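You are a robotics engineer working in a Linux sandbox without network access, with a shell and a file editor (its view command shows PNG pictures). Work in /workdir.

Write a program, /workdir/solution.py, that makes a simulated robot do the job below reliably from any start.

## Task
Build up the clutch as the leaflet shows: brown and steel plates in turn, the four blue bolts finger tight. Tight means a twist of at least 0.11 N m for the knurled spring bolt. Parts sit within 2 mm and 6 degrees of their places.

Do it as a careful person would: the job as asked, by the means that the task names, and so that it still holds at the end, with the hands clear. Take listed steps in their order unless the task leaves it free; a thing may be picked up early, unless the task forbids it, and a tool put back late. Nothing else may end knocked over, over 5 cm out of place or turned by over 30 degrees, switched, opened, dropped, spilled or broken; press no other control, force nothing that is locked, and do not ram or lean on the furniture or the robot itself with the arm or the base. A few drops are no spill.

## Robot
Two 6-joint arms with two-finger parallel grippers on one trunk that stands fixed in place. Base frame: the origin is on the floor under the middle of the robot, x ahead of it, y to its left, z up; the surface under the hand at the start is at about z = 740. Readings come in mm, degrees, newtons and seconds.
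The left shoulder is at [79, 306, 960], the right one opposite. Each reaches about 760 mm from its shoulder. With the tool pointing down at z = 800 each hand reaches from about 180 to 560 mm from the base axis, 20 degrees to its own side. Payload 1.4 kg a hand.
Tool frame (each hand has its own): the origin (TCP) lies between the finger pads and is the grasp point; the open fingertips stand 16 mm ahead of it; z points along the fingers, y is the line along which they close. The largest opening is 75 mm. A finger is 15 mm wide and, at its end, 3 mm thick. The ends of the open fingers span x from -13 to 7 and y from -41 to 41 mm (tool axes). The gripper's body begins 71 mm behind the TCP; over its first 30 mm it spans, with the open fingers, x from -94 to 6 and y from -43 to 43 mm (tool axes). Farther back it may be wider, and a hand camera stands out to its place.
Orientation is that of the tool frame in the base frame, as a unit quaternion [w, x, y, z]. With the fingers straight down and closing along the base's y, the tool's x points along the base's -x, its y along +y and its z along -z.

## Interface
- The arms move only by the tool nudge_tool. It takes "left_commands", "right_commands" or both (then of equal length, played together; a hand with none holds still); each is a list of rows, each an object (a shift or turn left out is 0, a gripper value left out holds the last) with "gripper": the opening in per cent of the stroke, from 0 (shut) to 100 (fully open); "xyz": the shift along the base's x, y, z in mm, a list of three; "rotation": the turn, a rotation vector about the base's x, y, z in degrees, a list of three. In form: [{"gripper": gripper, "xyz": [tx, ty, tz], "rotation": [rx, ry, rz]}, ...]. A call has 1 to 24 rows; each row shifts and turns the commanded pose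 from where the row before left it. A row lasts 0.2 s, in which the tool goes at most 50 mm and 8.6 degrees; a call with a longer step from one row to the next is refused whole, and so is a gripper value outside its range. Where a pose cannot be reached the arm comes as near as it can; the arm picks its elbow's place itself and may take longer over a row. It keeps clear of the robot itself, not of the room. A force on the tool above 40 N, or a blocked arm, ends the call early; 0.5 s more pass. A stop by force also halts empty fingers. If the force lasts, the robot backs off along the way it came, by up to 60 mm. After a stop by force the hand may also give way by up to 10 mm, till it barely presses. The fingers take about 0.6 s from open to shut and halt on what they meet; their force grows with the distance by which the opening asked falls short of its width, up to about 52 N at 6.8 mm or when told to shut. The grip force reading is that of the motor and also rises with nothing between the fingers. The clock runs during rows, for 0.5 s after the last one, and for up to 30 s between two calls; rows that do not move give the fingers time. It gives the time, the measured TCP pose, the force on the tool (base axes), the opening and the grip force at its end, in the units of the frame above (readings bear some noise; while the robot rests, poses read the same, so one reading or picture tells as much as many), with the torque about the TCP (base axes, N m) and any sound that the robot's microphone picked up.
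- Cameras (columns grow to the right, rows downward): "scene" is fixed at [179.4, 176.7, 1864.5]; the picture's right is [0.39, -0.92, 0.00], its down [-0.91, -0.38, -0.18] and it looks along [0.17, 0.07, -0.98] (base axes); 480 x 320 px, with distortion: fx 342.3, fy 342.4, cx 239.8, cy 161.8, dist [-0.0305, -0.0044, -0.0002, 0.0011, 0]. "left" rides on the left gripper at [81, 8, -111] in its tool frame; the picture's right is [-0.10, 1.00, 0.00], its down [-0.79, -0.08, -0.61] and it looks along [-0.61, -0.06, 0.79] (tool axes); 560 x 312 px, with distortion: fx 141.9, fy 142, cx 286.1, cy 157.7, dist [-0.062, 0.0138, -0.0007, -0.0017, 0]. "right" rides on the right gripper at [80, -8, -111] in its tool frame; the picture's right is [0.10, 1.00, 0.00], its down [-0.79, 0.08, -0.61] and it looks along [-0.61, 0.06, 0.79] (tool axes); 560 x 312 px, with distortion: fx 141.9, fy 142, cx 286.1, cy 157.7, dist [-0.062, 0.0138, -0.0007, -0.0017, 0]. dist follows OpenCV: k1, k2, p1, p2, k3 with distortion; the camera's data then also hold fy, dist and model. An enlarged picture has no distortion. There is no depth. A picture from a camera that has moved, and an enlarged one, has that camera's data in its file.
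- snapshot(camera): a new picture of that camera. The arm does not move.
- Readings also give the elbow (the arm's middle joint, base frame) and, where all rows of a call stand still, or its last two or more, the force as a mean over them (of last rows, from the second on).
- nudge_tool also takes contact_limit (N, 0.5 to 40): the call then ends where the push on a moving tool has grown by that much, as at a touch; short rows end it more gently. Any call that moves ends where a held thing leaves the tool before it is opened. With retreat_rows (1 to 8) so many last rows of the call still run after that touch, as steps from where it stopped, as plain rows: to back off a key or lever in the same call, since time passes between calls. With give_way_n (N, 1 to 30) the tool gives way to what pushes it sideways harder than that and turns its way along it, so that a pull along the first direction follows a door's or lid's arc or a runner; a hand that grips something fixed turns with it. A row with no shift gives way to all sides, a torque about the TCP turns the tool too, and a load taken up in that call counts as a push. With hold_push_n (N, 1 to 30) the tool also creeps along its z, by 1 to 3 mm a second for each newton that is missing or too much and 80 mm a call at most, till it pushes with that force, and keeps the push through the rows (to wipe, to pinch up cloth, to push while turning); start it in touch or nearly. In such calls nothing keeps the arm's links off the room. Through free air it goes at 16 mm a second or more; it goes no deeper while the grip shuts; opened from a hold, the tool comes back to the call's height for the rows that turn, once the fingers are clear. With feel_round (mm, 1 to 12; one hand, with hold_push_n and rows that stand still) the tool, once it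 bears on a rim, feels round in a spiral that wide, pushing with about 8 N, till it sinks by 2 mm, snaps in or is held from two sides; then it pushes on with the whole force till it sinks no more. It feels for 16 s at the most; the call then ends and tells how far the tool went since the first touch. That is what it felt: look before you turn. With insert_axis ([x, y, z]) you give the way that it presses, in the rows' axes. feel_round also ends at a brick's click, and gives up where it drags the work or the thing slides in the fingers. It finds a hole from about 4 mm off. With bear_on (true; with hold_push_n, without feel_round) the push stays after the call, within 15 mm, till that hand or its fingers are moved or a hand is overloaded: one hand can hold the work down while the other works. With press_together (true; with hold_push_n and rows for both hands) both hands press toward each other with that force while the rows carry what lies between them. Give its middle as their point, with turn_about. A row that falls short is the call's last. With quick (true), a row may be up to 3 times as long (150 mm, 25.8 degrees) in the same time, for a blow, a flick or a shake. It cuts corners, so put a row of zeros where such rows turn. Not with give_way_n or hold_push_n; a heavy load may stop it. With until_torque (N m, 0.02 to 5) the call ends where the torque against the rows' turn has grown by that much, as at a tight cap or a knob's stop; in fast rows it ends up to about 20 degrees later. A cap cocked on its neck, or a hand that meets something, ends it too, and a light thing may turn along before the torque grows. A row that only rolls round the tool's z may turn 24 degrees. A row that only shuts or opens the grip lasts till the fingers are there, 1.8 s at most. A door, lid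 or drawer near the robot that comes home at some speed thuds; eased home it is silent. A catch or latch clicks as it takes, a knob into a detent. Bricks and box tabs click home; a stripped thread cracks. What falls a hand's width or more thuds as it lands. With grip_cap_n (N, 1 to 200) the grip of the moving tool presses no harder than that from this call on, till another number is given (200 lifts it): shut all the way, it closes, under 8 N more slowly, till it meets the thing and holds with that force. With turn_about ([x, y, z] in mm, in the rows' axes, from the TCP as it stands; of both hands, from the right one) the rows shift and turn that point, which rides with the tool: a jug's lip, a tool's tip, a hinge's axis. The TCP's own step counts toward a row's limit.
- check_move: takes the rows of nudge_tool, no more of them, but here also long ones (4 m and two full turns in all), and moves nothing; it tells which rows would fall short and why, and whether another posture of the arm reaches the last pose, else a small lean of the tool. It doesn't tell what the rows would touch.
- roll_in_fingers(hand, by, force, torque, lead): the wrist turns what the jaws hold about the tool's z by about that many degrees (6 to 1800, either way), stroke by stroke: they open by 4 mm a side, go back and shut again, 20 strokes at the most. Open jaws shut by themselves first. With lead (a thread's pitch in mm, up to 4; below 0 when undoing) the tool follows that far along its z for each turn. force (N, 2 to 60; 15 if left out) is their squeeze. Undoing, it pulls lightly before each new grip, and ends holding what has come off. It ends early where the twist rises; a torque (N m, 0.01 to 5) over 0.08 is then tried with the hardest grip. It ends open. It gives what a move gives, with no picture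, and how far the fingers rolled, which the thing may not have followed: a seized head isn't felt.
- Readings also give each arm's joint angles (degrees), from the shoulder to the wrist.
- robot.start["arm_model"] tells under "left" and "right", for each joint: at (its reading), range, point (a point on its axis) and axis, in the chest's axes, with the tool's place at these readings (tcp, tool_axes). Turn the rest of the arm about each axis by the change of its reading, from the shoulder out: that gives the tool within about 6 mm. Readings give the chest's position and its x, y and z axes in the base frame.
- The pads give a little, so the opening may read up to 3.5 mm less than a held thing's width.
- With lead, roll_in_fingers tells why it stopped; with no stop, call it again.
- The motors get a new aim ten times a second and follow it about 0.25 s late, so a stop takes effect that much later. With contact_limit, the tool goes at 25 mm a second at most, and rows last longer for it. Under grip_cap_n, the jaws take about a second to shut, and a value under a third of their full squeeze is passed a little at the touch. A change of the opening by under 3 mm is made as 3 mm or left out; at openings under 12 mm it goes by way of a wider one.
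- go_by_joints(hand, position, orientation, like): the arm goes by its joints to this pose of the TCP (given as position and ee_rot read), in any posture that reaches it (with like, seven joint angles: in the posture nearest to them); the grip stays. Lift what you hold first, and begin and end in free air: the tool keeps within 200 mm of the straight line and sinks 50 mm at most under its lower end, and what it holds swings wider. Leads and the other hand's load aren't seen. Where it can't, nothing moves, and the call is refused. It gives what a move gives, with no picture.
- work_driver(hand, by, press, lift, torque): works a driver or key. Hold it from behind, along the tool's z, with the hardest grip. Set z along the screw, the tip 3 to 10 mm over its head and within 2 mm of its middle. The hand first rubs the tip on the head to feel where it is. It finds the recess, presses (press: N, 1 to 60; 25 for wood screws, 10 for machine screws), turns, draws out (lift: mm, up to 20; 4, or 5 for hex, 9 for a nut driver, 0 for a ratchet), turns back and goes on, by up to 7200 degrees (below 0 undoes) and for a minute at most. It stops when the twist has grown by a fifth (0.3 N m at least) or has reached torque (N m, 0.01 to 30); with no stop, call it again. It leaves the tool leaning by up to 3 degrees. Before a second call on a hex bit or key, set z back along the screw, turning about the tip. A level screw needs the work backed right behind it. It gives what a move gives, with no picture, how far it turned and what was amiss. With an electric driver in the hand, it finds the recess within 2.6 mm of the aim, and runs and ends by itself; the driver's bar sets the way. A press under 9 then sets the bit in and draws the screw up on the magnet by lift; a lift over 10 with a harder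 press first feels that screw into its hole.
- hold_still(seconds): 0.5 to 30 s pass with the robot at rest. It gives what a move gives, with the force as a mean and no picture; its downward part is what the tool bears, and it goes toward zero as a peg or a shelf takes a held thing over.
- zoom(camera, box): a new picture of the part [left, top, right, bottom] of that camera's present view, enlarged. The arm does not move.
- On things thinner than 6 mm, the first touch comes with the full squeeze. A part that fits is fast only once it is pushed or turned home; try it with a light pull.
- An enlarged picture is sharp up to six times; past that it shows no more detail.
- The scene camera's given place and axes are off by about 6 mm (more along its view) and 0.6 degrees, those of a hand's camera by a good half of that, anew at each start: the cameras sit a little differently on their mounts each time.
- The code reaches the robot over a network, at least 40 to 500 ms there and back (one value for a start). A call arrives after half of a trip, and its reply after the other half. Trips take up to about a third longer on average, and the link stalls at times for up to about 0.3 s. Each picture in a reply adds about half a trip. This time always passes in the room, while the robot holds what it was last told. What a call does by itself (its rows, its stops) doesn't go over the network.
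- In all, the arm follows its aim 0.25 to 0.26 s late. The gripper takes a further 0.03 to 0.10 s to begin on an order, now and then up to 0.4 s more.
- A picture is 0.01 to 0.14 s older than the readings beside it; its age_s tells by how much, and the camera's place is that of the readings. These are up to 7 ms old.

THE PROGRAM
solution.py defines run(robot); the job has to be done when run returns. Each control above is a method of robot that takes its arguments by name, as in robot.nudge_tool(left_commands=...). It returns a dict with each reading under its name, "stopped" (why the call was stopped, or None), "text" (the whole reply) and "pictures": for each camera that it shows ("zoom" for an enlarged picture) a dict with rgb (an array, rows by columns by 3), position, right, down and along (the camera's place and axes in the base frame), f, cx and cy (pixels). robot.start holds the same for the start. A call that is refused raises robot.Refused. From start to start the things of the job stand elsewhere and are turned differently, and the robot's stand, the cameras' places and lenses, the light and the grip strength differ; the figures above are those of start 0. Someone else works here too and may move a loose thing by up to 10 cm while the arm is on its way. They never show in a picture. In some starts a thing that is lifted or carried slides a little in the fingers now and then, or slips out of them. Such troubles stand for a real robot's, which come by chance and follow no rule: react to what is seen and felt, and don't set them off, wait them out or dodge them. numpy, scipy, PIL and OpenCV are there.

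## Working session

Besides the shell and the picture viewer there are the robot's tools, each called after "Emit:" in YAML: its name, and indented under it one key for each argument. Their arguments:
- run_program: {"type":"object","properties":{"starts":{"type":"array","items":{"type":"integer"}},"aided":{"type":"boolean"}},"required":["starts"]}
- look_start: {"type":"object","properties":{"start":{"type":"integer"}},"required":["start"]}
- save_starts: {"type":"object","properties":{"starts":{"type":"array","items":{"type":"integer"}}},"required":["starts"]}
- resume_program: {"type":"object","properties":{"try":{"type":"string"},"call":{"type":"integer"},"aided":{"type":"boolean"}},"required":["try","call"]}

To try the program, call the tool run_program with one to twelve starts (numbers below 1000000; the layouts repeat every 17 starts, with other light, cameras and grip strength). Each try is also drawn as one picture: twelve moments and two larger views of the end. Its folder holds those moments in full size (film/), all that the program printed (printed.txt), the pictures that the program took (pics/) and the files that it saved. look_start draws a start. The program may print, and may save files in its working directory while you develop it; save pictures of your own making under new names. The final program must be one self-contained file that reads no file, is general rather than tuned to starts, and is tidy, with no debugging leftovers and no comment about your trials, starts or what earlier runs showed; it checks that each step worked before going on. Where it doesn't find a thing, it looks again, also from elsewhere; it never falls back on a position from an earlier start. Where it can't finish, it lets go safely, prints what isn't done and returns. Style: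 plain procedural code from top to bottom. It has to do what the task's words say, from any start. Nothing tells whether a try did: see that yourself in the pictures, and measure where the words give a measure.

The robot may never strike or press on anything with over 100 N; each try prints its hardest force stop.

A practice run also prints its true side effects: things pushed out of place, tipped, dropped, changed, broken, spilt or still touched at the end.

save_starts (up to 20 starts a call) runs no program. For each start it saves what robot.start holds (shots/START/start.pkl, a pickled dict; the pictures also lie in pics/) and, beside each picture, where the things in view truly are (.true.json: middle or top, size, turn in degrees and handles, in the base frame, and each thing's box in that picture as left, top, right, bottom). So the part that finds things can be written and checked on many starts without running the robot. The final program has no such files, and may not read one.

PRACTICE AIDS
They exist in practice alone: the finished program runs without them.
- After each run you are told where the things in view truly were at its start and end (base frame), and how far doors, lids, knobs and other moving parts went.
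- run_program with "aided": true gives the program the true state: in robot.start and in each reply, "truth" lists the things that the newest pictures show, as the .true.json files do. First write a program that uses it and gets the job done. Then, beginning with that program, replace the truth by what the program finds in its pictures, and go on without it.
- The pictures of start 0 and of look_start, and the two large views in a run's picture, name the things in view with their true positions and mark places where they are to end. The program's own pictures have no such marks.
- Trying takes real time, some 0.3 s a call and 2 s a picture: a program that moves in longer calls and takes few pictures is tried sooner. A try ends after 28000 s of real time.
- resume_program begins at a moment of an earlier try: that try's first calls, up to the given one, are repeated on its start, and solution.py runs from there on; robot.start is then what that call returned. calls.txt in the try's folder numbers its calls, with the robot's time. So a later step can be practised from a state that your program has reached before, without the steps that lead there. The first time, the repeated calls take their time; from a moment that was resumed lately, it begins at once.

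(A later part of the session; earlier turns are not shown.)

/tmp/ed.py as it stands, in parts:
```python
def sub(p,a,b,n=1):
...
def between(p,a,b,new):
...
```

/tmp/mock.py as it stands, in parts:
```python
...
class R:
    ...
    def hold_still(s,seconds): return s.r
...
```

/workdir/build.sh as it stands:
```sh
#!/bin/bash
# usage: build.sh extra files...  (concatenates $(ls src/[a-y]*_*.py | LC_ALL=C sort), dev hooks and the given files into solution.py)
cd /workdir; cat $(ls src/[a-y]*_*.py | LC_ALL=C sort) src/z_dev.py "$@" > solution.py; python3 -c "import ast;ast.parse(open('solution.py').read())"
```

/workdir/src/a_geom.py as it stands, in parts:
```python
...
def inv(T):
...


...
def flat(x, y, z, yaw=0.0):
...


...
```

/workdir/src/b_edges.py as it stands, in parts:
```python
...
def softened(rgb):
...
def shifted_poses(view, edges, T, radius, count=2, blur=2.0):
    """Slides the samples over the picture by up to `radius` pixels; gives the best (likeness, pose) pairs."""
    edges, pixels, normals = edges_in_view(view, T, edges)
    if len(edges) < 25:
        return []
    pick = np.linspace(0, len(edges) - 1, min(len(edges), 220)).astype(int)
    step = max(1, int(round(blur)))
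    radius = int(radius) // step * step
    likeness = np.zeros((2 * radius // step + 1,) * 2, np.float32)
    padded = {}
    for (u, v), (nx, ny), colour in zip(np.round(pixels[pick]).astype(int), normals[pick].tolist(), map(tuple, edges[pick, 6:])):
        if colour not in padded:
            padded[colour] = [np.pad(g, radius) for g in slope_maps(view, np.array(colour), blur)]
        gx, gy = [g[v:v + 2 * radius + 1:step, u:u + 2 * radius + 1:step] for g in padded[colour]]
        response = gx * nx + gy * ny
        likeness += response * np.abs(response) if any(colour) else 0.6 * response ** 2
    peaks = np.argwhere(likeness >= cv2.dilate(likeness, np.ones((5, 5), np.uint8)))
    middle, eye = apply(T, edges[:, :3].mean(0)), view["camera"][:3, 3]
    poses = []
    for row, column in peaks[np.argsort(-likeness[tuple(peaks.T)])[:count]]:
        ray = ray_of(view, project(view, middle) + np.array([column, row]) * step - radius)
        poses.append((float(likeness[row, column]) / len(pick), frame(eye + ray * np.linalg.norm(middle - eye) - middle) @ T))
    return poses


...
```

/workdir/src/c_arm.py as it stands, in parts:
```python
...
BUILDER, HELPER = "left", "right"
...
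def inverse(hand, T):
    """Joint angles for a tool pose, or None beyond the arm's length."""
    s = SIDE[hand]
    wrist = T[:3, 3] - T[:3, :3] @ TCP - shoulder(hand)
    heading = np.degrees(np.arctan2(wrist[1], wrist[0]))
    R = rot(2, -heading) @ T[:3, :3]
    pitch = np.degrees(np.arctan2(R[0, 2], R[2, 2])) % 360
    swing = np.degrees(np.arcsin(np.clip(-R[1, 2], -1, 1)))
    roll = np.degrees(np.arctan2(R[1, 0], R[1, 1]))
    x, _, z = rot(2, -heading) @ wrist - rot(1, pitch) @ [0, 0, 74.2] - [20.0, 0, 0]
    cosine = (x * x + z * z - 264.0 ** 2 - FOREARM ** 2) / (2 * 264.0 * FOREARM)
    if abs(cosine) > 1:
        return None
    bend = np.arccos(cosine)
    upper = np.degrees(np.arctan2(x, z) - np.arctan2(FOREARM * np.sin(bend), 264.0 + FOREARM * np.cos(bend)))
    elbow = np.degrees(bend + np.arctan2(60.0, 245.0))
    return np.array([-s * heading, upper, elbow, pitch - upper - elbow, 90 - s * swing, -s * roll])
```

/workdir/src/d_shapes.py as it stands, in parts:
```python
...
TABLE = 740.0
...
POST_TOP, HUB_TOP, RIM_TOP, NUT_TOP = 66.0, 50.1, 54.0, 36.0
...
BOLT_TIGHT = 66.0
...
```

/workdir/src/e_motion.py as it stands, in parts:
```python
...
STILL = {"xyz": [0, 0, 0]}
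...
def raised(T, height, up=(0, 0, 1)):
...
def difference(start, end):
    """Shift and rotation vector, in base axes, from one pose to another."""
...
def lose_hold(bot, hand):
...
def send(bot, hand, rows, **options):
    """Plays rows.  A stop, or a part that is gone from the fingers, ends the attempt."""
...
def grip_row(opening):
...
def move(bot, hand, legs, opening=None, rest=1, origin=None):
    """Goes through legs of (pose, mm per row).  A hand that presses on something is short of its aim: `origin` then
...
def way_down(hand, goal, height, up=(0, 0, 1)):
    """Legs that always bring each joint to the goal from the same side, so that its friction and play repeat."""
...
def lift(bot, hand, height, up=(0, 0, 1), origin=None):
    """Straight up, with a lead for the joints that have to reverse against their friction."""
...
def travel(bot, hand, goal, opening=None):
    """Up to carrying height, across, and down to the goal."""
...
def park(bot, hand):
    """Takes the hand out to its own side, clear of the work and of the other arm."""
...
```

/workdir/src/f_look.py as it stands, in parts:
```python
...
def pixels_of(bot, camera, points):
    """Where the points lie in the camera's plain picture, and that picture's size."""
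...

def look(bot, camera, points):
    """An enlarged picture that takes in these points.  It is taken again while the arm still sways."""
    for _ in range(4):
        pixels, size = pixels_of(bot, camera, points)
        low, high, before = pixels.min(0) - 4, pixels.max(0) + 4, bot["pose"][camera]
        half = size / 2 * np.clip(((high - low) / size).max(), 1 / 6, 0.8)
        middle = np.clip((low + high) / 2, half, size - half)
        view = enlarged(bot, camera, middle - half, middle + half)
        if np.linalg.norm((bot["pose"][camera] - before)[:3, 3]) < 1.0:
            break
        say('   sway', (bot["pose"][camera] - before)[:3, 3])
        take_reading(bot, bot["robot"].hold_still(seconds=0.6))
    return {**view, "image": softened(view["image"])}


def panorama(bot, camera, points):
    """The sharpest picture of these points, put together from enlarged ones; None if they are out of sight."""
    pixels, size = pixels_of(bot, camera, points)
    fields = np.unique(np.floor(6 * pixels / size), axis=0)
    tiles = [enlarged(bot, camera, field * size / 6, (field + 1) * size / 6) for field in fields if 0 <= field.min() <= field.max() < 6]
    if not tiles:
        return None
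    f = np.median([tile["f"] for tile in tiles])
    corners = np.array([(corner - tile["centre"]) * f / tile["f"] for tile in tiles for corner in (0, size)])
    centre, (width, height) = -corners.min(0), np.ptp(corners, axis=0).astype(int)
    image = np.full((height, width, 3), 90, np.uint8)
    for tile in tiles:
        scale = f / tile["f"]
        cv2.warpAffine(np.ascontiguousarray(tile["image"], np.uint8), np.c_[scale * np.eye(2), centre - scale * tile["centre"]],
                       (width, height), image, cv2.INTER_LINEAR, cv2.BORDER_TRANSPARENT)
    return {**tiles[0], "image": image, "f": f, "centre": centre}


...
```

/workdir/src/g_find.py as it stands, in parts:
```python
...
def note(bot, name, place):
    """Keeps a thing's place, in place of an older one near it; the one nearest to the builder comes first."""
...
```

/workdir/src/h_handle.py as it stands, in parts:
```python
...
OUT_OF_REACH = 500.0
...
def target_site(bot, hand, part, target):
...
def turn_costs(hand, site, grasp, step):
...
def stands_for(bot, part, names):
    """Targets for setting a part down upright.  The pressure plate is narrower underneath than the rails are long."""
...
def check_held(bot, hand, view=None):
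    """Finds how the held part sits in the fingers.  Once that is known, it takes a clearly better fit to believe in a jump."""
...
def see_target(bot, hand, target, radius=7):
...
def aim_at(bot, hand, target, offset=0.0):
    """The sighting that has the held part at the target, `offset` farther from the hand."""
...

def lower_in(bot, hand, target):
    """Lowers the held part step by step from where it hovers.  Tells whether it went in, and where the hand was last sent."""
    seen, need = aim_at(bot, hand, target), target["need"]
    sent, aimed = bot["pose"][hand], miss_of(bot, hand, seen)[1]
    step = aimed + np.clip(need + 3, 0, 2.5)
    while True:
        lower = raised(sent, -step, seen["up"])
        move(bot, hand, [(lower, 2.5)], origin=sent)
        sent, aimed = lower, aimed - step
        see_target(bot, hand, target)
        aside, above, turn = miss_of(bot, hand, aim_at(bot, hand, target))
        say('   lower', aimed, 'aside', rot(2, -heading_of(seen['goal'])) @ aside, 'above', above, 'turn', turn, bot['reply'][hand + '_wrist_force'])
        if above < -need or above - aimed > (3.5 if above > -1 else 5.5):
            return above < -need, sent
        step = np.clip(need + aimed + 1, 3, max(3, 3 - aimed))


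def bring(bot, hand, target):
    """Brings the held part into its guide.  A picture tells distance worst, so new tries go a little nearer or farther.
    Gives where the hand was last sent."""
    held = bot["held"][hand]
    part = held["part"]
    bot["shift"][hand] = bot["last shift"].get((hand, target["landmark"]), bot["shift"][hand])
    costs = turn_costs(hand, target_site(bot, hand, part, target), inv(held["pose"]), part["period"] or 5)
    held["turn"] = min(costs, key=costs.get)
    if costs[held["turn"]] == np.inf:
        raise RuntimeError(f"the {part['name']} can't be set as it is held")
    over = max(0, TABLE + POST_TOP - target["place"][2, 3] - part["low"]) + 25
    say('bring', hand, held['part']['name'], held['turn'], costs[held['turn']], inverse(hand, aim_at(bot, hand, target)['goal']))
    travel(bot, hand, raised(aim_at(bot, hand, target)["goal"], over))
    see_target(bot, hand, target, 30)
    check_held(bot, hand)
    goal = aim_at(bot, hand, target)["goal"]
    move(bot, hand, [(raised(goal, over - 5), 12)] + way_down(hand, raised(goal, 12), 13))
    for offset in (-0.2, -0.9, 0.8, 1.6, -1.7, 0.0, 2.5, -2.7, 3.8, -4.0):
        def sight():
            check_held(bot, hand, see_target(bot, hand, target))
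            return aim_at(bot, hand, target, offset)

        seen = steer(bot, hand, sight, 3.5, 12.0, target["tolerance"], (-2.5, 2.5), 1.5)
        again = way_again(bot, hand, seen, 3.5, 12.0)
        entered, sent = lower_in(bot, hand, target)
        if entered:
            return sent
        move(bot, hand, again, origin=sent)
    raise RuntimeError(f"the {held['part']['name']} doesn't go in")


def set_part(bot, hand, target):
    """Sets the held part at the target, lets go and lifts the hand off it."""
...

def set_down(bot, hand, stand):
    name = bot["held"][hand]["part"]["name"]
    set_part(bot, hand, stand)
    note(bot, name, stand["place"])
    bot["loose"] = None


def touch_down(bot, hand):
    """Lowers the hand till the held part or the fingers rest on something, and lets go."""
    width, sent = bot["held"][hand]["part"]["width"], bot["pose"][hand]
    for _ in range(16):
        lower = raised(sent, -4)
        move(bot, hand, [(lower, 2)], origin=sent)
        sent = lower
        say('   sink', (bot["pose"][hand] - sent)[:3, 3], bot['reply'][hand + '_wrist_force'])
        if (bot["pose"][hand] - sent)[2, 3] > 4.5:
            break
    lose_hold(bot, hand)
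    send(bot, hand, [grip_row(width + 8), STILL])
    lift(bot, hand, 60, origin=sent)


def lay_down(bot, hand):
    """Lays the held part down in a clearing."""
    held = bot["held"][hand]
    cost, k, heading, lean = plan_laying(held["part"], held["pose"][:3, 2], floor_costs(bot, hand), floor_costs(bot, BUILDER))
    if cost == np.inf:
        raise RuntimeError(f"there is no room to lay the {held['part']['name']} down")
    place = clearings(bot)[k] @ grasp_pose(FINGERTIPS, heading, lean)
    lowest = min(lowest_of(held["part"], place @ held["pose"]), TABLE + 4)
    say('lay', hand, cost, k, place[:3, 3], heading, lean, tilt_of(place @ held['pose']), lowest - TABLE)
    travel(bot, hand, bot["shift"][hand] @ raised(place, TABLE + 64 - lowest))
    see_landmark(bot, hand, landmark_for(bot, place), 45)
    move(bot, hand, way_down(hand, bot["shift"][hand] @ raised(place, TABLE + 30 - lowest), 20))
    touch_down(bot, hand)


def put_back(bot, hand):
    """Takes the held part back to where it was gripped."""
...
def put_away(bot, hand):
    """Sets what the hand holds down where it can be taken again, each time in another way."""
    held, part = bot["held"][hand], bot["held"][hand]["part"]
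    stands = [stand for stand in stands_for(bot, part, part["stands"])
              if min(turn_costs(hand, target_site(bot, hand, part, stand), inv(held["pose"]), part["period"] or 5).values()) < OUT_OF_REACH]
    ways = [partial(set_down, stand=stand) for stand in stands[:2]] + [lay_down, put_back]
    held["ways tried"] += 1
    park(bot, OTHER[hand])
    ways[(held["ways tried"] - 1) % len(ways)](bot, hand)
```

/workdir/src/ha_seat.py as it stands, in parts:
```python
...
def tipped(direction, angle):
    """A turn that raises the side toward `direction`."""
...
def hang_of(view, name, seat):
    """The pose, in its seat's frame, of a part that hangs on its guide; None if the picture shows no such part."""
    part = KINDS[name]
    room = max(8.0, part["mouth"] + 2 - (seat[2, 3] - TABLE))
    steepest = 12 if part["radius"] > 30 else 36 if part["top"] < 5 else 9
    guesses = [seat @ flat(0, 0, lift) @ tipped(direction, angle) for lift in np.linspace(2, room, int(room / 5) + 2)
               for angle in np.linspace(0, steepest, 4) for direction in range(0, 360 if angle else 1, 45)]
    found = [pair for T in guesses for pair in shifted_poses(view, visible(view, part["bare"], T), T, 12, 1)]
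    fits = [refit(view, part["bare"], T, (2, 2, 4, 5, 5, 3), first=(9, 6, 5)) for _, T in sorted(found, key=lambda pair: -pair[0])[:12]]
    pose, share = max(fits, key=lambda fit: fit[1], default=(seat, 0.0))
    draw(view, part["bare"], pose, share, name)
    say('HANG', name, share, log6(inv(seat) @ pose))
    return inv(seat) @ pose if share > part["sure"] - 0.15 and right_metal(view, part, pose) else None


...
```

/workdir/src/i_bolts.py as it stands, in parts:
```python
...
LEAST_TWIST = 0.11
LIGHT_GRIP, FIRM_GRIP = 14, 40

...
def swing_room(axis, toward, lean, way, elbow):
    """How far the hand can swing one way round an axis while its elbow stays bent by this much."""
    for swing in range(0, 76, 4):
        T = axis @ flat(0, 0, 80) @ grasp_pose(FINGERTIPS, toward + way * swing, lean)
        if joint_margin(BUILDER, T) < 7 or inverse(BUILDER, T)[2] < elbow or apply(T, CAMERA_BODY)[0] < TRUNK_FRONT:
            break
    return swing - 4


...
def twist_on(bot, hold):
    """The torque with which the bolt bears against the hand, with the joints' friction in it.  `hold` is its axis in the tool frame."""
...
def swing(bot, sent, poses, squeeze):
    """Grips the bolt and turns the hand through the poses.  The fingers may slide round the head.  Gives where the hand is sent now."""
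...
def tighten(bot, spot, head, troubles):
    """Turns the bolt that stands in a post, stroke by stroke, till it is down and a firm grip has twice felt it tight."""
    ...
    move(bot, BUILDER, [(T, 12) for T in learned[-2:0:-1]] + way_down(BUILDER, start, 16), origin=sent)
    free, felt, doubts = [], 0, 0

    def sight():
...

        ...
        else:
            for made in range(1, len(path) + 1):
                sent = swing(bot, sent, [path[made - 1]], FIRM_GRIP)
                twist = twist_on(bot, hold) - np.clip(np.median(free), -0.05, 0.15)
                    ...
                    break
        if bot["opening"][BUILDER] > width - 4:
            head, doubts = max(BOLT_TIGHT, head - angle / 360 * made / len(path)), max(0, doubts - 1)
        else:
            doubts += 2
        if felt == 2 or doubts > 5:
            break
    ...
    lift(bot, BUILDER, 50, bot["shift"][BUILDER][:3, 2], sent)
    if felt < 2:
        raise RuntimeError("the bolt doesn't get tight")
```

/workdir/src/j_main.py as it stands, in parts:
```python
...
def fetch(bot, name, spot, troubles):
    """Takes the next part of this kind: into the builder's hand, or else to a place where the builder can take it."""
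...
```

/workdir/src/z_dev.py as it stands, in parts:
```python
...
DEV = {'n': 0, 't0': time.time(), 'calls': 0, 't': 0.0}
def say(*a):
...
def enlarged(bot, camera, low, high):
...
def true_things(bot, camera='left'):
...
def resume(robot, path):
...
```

View /tmp/m.png

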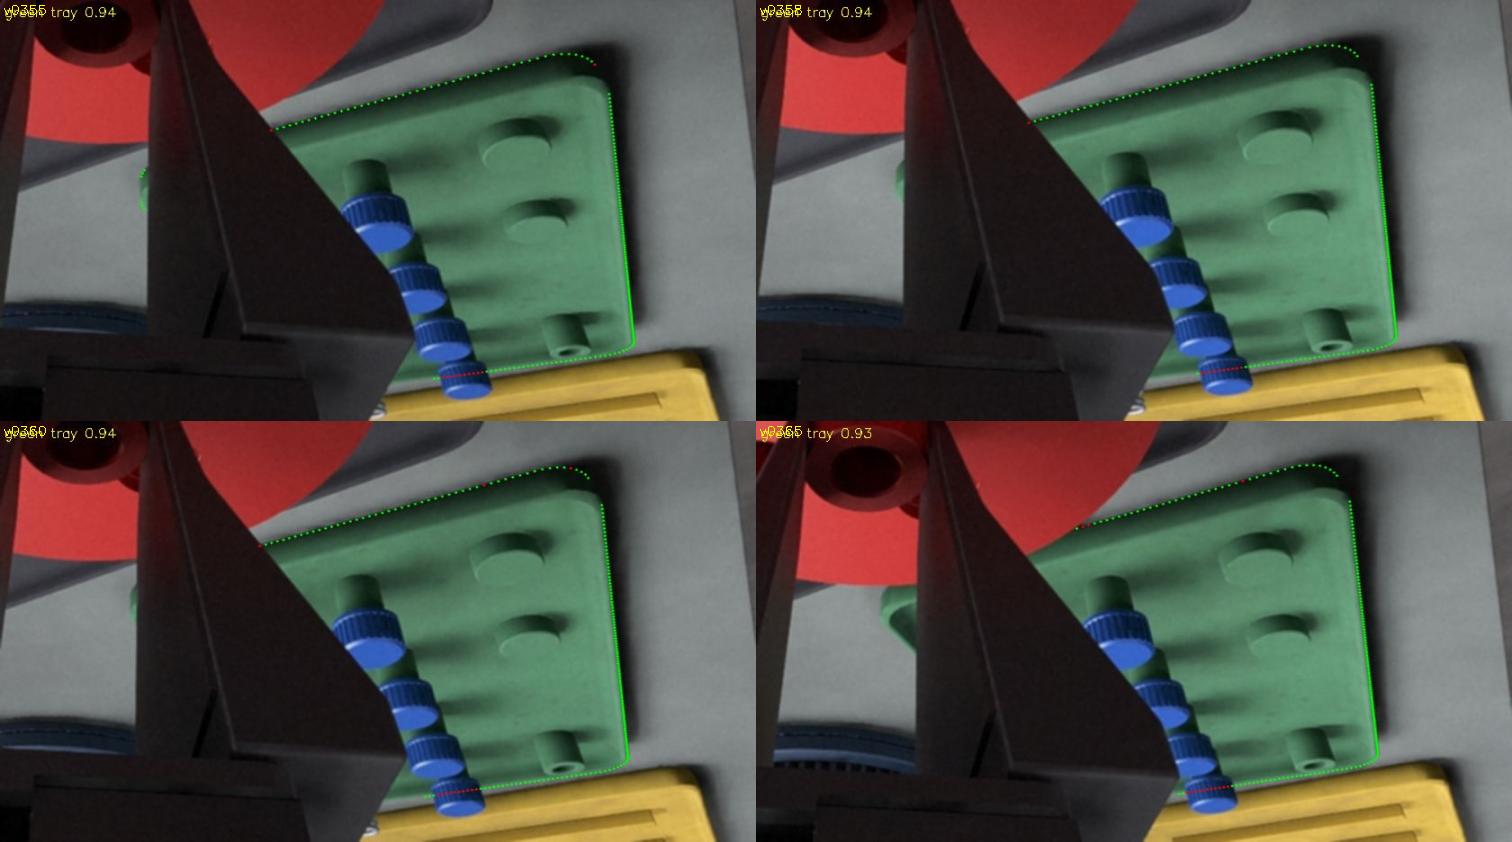

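```bash
cd /workdir && grep -h "sink" runs/0*/log.txt | cut -c1-120 | head -70; grep -h -A12 "bring right pressure" runs/035_start3{42,50,54}/log.txt | grep -E "bring|steer|lower" | cut -c1-150; cat /tmp/ed.py
```

```text
[ 199 c106]    sink [-0.6, 0.0, -0.4] [-3.0, -1.9, 1.3]
[ 200 c107]    sink [-0.2, 0.3, -0.1] [-2.1, -1.8, 2.4]
[ 202 c108]    sink [-0.5, 0.3, -0.3] [-4.2, -2.5, 0.7]
[ 203 c109]    sink [-0.3, 0.6, 0.1] [-2.5, -1.5, 1.4]
[ 204 c110]    sink [0.1, 0.4, 0.7] [-0.3, -0.5, 1.5]
[ 206 c111]    sink [0.0, 0.3, -0.2] [-0.6, -0.6, 1.4]
[ 207 c112]    sink [0.0, -0.2, -0.1] [-0.4, 0.1, 1.4]
[ 208 c113]    sink [0.4, -1.0, 2.6] [-4.5, -1.3, 4.5]
[ 210 c114]    sink [0.7, -1.5, 5.9] [0.4, 2.0, 8.0]
[ 296 c187]    sink [-0.2, 0.1, -0.9] [-1.6, -0.1, 1.3]
[ 297 c188]    sink [0.1, 0.4, 0.3] [-1.2, 0.1, 1.0]
[ 298 c189]    sink [-0.6, 0.2, -0.2] [-4.3, -0.6, 1.0]
[ 299 c190]    sink [0.6, 0.2, 0.3] [-1.7, -0.7, 2.0]
[ 301 c191]    sink [-0.3, 0.2, -0.7] [0.2, 0.1, 1.0]
[ 302 c192]    sink [0.2, 0.0, -0.1] [-0.9, 0.3, 2.3]
[ 303 c193]    sink [-0.1, 0.2, 0.9] [-2.0, -0.5, 5.4]
[ 304 c194]    sink [-0.2, -0.1, 3.9] [-0.4, -0.2, 10.3]
[ 305 c195]    sink [-0.5, -0.2, 6.6] [-6.1, -1.0, 16.4]
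[ 362 c223]    sink [0.5, -0.2, 1.2] [0.0, -0.8, 1.4]
[ 363 c224]    sink [0.8, 0.4, 0.4] [-1.6, -0.1, 0.9]
[ 364 c225]    sink [0.7, 0.3, 1.1] [-0.2, 0.1, 1.5]
[ 365 c226]    sink [1.6, 0.2, 0.8] [-1.9, -1.4, 1.6]
[ 367 c227]    sink [1.6, 0.5, 1.5] [0.3, -0.6, 1.6]
[ 368 c228]    sink [1.0, -0.1, 0.8] [-1.4, -0.9, 1.5]
[ 369 c229]    sink [0.4, 0.2, 2.3] [-4.7, -1.3, 5.3]
[ 370 c230]    sink [0.2, 0.4, 5.1] [-4.3, -1.5, 10.1]
[ 357 c189]    sink [-0.2, 0.0, 1.3] [0.1, -0.2, 2.0]
[ 359 c190]    sink [0.3, -0.5, 0.1] [-1.6, -1.6, 1.5]
[ 360 c191]    sink [0.3, 0.0, 0.5] [-0.6, 0.1, 1.6]
[ 361 c192]    sink [0.2, 0.0, 1.3] [0.3, -0.6, 2.6]
[ 363 c193]    sink [0.1, -0.7, -0.1] [-1.4, -2.0, 1.7]
[ 364 c194]    sink [-0.2, 0.0, -0.1] [-0.4, 0.0, 2.3]
[ 366 c195]    sink [-0.4, -0.3, 1.4] [0.1, -1.2, 3.1]
[ 367 c196]    sink [-0.9, -0.4, 4.2] [0.4, -1.0, 10.8]
[ 368 c197]    sink [-1.3, -0.1, 7.0] [-3.5, -2.3, 19.4]
[ 466 c245]    sink [0.1, -0.1, -0.3] [-0.4, -0.3, 3.0]
[ 468 c246]    sink [0.3, 0.0, -1.5] [-0.6, -1.1, 3.1]
[ 469 c247]    sink [1.1, 0.0, 0.0] [-1.6, -0.8, 2.1]
[ 471 c248]    sink [2.5, 0.9, 0.7] [1.0, -0.9, 0.9]
[ 472 c249]    sink [5.2, 1.9, 3.3] [0.4, 0.4, 3.5]
[ 473 c250]    sink [7.7, 3.7, 5.5] [-1.1, -0.9, 4.1]
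[ 298 c129]    sink [-0.2, -0.2, -0.4] [-3.3, -2.3, 1.2]
[ 299 c130]    sink [-0.2, 0.2, -1.1] [-2.5, -1.1, 1.2]
[ 300 c131]    sink [-0.2, 0.5, -0.9] [-1.5, -1.7, 2.7]
[ 302 c132]    sink [-1.0, 0.5, -0.1] [-2.3, -2.9, 1.3]
[ 303 c133]    sink [-0.4, -0.8, 2.0] [-3.1, -2.2, 3.7]
[ 305 c134]    sink [0.2, -1.7, 5.3] [-2.2, -1.3, 9.3]
[1149 c647]    sink [0.2, -0.2, -0.4] [-1.8, -1.0, 1.9]
[1150 c648]    sink [0.4, 0.1, 0.0] [-0.3, 0.8, 1.4]
[1152 c649]    sink [0.0, 0.0, -0.4] [-0.2, 1.1, 2.1]
[1153 c650]    sink [-0.9, -0.3, -0.3] [-2.7, -1.7, 1.2]
[1154 c651]    sink [-0.1, 0.1, -0.4] [-0.7, -1.1, 1.7]
[1156 c652]    sink [0.3, -0.1, 0.5] [-0.8, 0.3, 2.3]
[1157 c653]    sink [0.3, -1.1, 2.7] [-2.4, -0.2, 7.4]
[1159 c654]    sink [0.2, -1.9, 5.7] [-6.6, 1.8, 16.1]
[ 696 c423] bring right pressure plate 0 0.88 [24.24, 24.76, 120.87, 11.37, 89.82, -1.41]
[ 705 c429]    steer 3.5 aside [6.62, -0.41, 0.39] above 12.76 turn 0.38 pressed 0.0
[ 708 c432]    steer 3.5 aside [-0.11, 0.45, -0.01] above 11.46 turn 0.49 pressed 0.0
[ 711 c435]    steer 3.5 aside [-0.12, -0.57, -0.01] above 2.93 turn 0.74 pressed 0.0
[ 488 c353] bring right pressure plate 0 5.39 [41.59, 23.49, 121.84, 26.8, 88.85, -8.47]
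[ 572 c406] bring right pressure plate 0 3.16 [17.82, 13.95, 137.25, 6.58, 88.29, -2.91]
[ 580 c412]    steer 3.5 aside [2.73, -0.01, 0.11] above 13.58 turn 0.57 pressed 0.0
[ 583 c415]    steer 3.5 aside [2.27, -0.31, 0.09] above 5.29 turn 0.41 pressed 2.22
[ 584 c417]    lower 0.0 aside [2.3, -0.23, 0.09] above 0.8 turn 0.31 [-2.5, -0.9, 9.4]

def sub(p,a,b,n=1):
    s=open('/workdir/src/'+p.replace('.py','')+'.py').read(); assert s.count(a)>=1,(p,a); open('/workdir/src/'+p.replace('.py','')+'.py','w').write(s.replace(a,b) if n==0 else s.replace(a,b,n))
def between(p,a,b,new):
    s=open('/workdir/src/'+p.replace('.py','')+'.py').read(); i=s.index(a); j=s.index(b,i) if b else len(s); open('/workdir/src/'+p.replace('.py','')+'.py','w').write(s[:i]+new+s[j:])
```

```bash
cd /workdir && python3 - <<'E'
exec(open('/tmp/ed.py').read())
between('f_look','def look(bot, camera, points):','def panorama','''def look(bot, camera, points):
    """An enlarged picture that takes in these points.  It is taken again while the arm still sways."""
    for again in range(4):
        if again:
            bot["robot"].hold_still(seconds=0.6)
        pixels, size = pixels_of(bot, camera, points)
        low, high, before = pixels.min(0) - 4, pixels.max(0) + 4, bot["pose"][camera]
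        half = size / 2 * np.clip(((high - low) / size).max(), 1 / 6, 0.8)
        middle = np.clip((low + high) / 2, half, size - half)
        view = enlarged(bot, camera, middle - half, middle + half)
        if np.linalg.norm((bot["pose"][camera] - before)[:3, 3]) < 1.3:
            break
        say('   sway', (bot["pose"][camera] - before)[:3, 3])
    return {**view, "image": softened(view["image"])}


''')
sub('i_bolts','LIGHT_GRIP, FIRM_GRIP = 14, 40','AMPLE_TWIST = 2 * LEAST_TWIST\nLIGHT_GRIP, FIRM_GRIP, HARDEST_GRIP = 14, 40, 200')
sub('i_bolts','free, felt, doubts = [], 0, 0','free, felt, doubts = [], [], 0')
between('i_bolts','        else:\n            for made in','        if bot["opening"][BUILDER] > width - 4:\n            head, doubts','''        else:
            weak = felt[0] < AMPLE_TWIST if felt else count > 360 * 8 / angle
            friction, peak = np.clip(np.median(free), -0.05, 0.15), 0.0
            for made in range(1, len(path) + 1):
                sent = swing(bot, sent, [path[made - 1]], HARDEST_GRIP if weak else FIRM_GRIP)
                say('  firm', count, made, 'head', head, 'twist', twist_on(bot, hold) - friction, bot['opening'][BUILDER], bot['reply']['left_finger_force'], (bot['pose'][BUILDER] - path[made - 1])[:3, 3], np.linalg.norm(difference(bot['pose'][BUILDER], path[made - 1])[1]))
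                if bot["opening"][BUILDER] > width - 4 and head < BOLT_TIGHT + 1.3:
                    peak = max(peak, twist_on(bot, hold) - friction)
                if peak > AMPLE_TWIST:
                    break
            felt += [peak] * bool(peak > 1.4 * LEAST_TWIST)
''')
sub('i_bolts','if felt == 2 or doubts > 5:','if len(felt) == 2 or doubts > 5:')
sub('i_bolts','''    if felt < 2:
        raise RuntimeError("the bolt doesn't get tight")''','''    if len(felt) < 2:
        raise RuntimeError("the bolt doesn't get tight")
    print(f"bolt: tight, with twists of {felt[0]:.2f} and {felt[1]:.2f} N m")''')

between('h_handle','def bring(bot, hand, target):','    for offset in (-0.2','''def come_over(bot, hand, target, height):
    """Carries the held part to this height over the target, turned as is easiest there."""
    held = bot["held"][hand]
    part = held["part"]
    bot["shift"][hand] = bot["last shift"].get((hand, target["landmark"]), bot["shift"][hand])
    costs = setting_costs(bot, hand, target)
    held["turn"] = min(costs, key=costs.get)
    if costs[held["turn"]] == np.inf:
        raise RuntimeError(f"the {part['name']} can't be set as it is held")
    over = max(0, TABLE + POST_TOP - target["place"][2, 3] - part["low"]) + 25
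    say('bring', hand, held['part']['name'], held['turn'], costs[held['turn']], inverse(hand, aim_at(bot, hand, target)['goal']))
    travel(bot, hand, raised(aim_at(bot, hand, target)["goal"], over))
    see_target(bot, hand, target, 30)
    check_held(bot, hand)
    goal = aim_at(bot, hand, target)["goal"]
    move(bot, hand, [(raised(goal, over - 5), 12)] + way_down(hand, raised(goal, height), 13))


def bring(bot, hand, target):
    """Brings the held part into its guide.  A picture tells distance worst, so new tries go a little nearer or farther.
    Gives where the hand was last sent."""
    come_over(bot, hand, target, 12)
''')
sub('h_handle','''    raise RuntimeError(f"the {held['part']['name']} doesn't go in")''','''    raise RuntimeError(f"the {bot['held'][hand]['part']['name']} doesn't go in")''')
sub('h_handle','def lower_in(bot, hand, target):','''def setting_costs(bot, hand, target):
    """How awkward it is to set the held part at the target, for each turn in which it fits there."""
    held = bot["held"][hand]
    return turn_costs(hand, target_site(bot, hand, held["part"], target), inv(held["pose"]), held["part"]["period"] or 5)


def lower_in(bot, hand, target):''')
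between('h_handle','    stands = [stand for stand in stands_for(bot, part, part["stands"])\n','    ways = [partial','''    stands = [stand for stand in stands_for(bot, part, part["stands"]) if min(setting_costs(bot, hand, stand).values()) < OUT_OF_REACH]
''')
between('h_handle','def set_down(bot, hand, stand):','def lay_down','''def touch_down(bot, hand):
    """Lowers the hand till the held part or the fingers rest on something, and lets go."""
    width, sent = bot["held"][hand]["part"]["width"], bot["pose"][hand]
    unloaded = bot["reply"][hand + "_wrist_force"][2]
    for _ in range(26):
        lower = raised(sent, -2.5)
        move(bot, hand, [(lower, 1.3)], origin=sent)
        sent = lower
        say('   sink', (bot["pose"][hand] - sent)[:3, 3], bot['reply'][hand + '_wrist_force'])
        if (bot["pose"][hand] - sent)[2, 3] > 4.5 or bot["reply"][hand + "_wrist_force"][2] > max(unloaded, 1.0) + 6:
            break
    lose_hold(bot, hand)
    send(bot, hand, [grip_row(width + 8), STILL])
    lift(bot, hand, 60, origin=sent)


def set_down(bot, hand, stand):
    """Sets the held part on a stand.  The pressure plate hides much of the landmark, so the hand feels for the rails under it."""
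    name = bot["held"][hand]["part"]["name"]
    if name == "pressure plate":
        come_over(bot, hand, stand, 25)
        see_target(bot, hand, stand)
        move(bot, hand, way_down(hand, raised(aim_at(bot, hand, stand)["goal"], 12), 13))
        touch_down(bot, hand)
    else:
        set_part(bot, hand, stand)
    note(bot, name, stand["place"])
    bot["loose"] = None


''')
# shadowed names
sub('b_edges','pick = np.linspace','chosen = np.linspace'); sub('b_edges','pixels[pick]','pixels[chosen]'); sub('b_edges','normals[pick]','normals[chosen]'); sub('b_edges','edges[pick, 6:]','edges[chosen, 6:]'); sub('b_edges','len(pick)','len(chosen)')
sub('c_arm','swing = np.degrees','sideways = np.degrees'); sub('c_arm','s * swing','s * sideways')
sub('i_bolts','for swing in range(0, 76, 4):','for angle in range(0, 76, 4):'); sub('i_bolts','way * swing','way * angle'); sub('i_bolts','return swing - 4','return angle - 4')
sub('ha_seat','flat(0, 0, lift) @ tipped(direction, angle) for lift in','flat(0, 0, rise) @ tipped(direction, angle) for rise in')
E
cat > final.sh <<'E'
#!/bin/bash
# builds the clean program from src (no dev hooks)
cd /workdir; cat $(ls src/[a-y]*_*.py | LC_ALL=C sort) | grep -vE '^\s*(say|draw|trouble_hook|done_hook)\(' > /tmp/final.py; python3 tools/lint.py /tmp/final.py
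E
chmod +x final.sh; ./final.sh; awk '{print length}' /tmp/final.py | sort -n | awk '{h[int($1/10)*10]++} END{for(k in h) print k,h[k]}' | sort -n | tail -8; python3 -m black --version; python3 -m autopep8 --version; python3 -m yapf --version; python3 -m pyflakes --version
```

```text
unused globals []
unused local brown_shape {'eye'}
unused local rough_brown_shape {'eye'}
unused local steel_shape {'eye'}
unused local choose_route {'strain'}
unused local lower_in {'aside', 'turn'}
longest line 175 lines 2195
90 102
100 107
110 114
120 90
130 54
140 13
150 8
170 1
python3.13: No module named black
python3.13: No module named autopep8
python3.13: No module named yapf
python3.13: No module named pyflakes
```

```bash
cd /workdir && grep -h "DONE 11\|DONE 12" runs/035_start345/log.txt runs/035_start354/log.txt; ls runs/035_start345/bot*.pkl runs/035_start354/bot*.pkl | tr '\n' ' '; python3 /tmp/mock.py 9 16 2>&1 | tail -40
```

```text
[ 420 c318] DONE 11 washer real 830 cpu 61
[ 603 c451] DONE 12 pressure plate real 1191 cpu 77
[ 544 c390] DONE 11 washer real 958 cpu 64
[ 681 c487] DONE 12 pressure plate real 1245 cpu 89
runs/035_start345/bot1105.pkl runs/035_start345/bot120.pkl runs/035_start345/bot141.pkl runs/035_start345/bot163.pkl runs/035_start345/bot184.pkl runs/035_start345/bot228.pkl runs/035_start345/bot254.pkl runs/035_start345/bot282.pkl runs/035_start345/bot318.pkl runs/035_start345/bot373.pkl runs/035_start345/bot386.pkl runs/035_start345/bot451.pkl runs/035_start345/bot487.pkl runs/035_start345/bot514.pkl runs/035_start345/bot543.pkl runs/035_start345/bot57.pkl runs/035_start345/bot590.pkl runs/035_start345/bot726.pkl runs/035_start345/bot78.pkl runs/035_start345/bot852.pkl runs/035_start345/bot978.pkl runs/035_start345/bot99.pkl runs/035_start354/bot1020.pkl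 runs/035_start354/bot105.pkl runs/035_start354/bot1233.pkl runs/035_start354/bot1433.pkl runs/035_start354/bot154.pkl runs/035_start354/bot179.pkl runs/035_start354/bot229.pkl runs/035_start354/bot249.pkl runs/035_start354/bot303.pkl runs/035_start354/bot328.pkl runs/035_start354/bot360.pkl runs/035_start354/bot390.pkl runs/035_start354/bot419.pkl runs/035_start354/bot487.pkl runs/035_start354/bot530.pkl runs/035_start354/bot54.pkl runs/035_start354/bot560.pkl runs/035_start354/bot589.pkl runs/035_start354/bot622.pkl runs/035_start354/bot74.pkl runs/035_start354/bot859.pkl stroke 62 52 60 60
bolt: tight, with twists of 0.30 and 0.30 N m
stroke 62 48 64 64
bolt: tight, with twists of 0.30 and 0.30 N m
stroke 62 44 68 68
bolt: tight, with twists of 0.30 and 0.30 N m
stroke 62 52 56 56
bolt: tight, with twists of 0.30 and 0.30 N m
The clutch is built up and its four bolts are tight.
9 535 19.469269275665283
brown plate: mock
TROUBLE RuntimeError('mock')
brown plate: mock
TROUBLE RuntimeError('mock')
brown plate: mock
TROUBLE RuntimeError('mock')
brown plate: mock
TROUBLE RuntimeError('mock')
brown plate: mock
TROUBLE RuntimeError('mock')
spring: mock
TROUBLE RuntimeError('mock')
spring: mock
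TROUBLE RuntimeError('mock')
spring: mock
TROUBLE RuntimeError('mock')
lay left 166.69288541550048 2 [478.5        349.2791941  760.26110311] 90 -35 87.00002550822076 3.520413199775021
spring: mock
TROUBLE RuntimeError('mock')
stroke 55 56 36 36
bolt: tight, with twists of 0.30 and 0.30 N m
stroke 62 56 36 36
bolt: tight, with twists of 0.30 and 0.30 N m
stroke 62 56 44 44
bolt: tight, with twists of 0.30 and 0.30 N m
stroke 47 56 32 32
bolt: tight, with twists of 0.30 and 0.30 N m
The clutch is built up and its four bolts are tight.
16 645 9.273228645324707
```

```bash
cd /workdir && cat > /tmp/run37.py <<'E'

def run(robot):
    bot = resume(robot, '/workdir/runs/035_start354/bot390.pkl')
    DEV['calls'] = 390
    name, spot, height = bot['steps'][0]
    fetch(bot, name, spot, 0)
    say('SET', [(x['centre'], x['foot_top_z'], x['tilt']) for x in true_things(bot, 'right') if 'red pres' in x['name']])
    park(bot, 'right')
E
./build.sh /tmp/run37.py
```

```text
(no output)
```

Emit:
resume_program:
  try: "035_start354"
  call: 390
  aided: true

```text
start 354: the program ran to its end; ended at 605 s after 33 calls; force stops 0; side effects: none; picture: runs/037_start354/film.png
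truly, at the start (base frame, mm): clutch basket on its stand middle [564.0, 12.0, 773.0], turned 90.0 degrees; brown friction plate middle [548.0, 413.0, 752.0], turned -67.0 degrees; steel drive plate middle [527.0, -203.0, 752.0], turned -90.0 degrees; brown friction plate middle [550.0, 259.0, 752.0], turned -67.0 degrees; steel drive plate middle [373.0, -203.0, 752.0], turned -90.0 degrees; brown friction plate middle [394.0, 411.0, 752.0], turned -67.0 degrees; steel drive plate middle [373.0, -357.0, 752.0], turned -90.0 degrees; brown friction plate middle [396.0, 257.0, 752.0], turned -67.0 degrees; clutch push rod middle [310.0, 103.0, 762.0], turned -94.0 degrees; clutch pusher middle [306.0, 51.0, 754.0], turned -94.0 degrees; needle thrust bearing middle [303.0, -1.0, 752.0], turned -94.0 degrees; thrust washer middle [300.0, -53.0, 752.0], turned -94.0 degrees; red pressure plate middle [570.0, -350.0, 761.0], turned -17.0 degrees; clutch spring middle [397.0, 98.0, 759.0], turned -94.0 degrees; clutch spring middle [394.0, 46.0, 759.0], turned -94.0 degrees; clutch spring middle [443.0, 54.0, 755.0], turned -91.0 degrees
truly, at the end (base frame, mm): clutch basket on its stand middle [564.0, 12.0, 773.0], turned 90.0 degrees; brown friction plate middle [565.0, 12.0, 781.0], turned -91.0 degrees; steel drive plate middle [564.0, 12.0, 778.0], turned -91.0 degrees; brown friction plate middle [565.0, 12.0, 785.0], turned -90.0 degrees; steel drive plate middle [564.0, 12.0, 774.0], turned -90.0 degrees; brown friction plate middle [564.0, 12.0, 776.0], turned -135.0 degrees; steel drive plate middle [564.0, 12.0, 783.0], turned -61.0 degrees; brown friction plate middle [564.0, 12.0, 771.0], turned -90.0 degrees; clutch push rod middle [564.0, 13.0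, 764.0], turned -95.0 degrees; clutch pusher middle [564.0, 13.0, 787.0], turned -75.0 degrees; needle thrust bearing middle [564.0, 14.0, 787.0], turned -81.0 degrees; thrust washer middle [565.0, 13.0, 789.0], turned -68.0 degrees; red pressure plate middle [356.0, -203.0, 768.0], turned 46.0 degrees; clutch spring middle [398.0, 97.0, 759.0], turned -94.0 degrees; clutch spring middle [395.0, 45.0, 759.0], turned -94.0 degrees; clutch spring middle [443.0, 54.0, 755.0], turned -91.0 degrees
```

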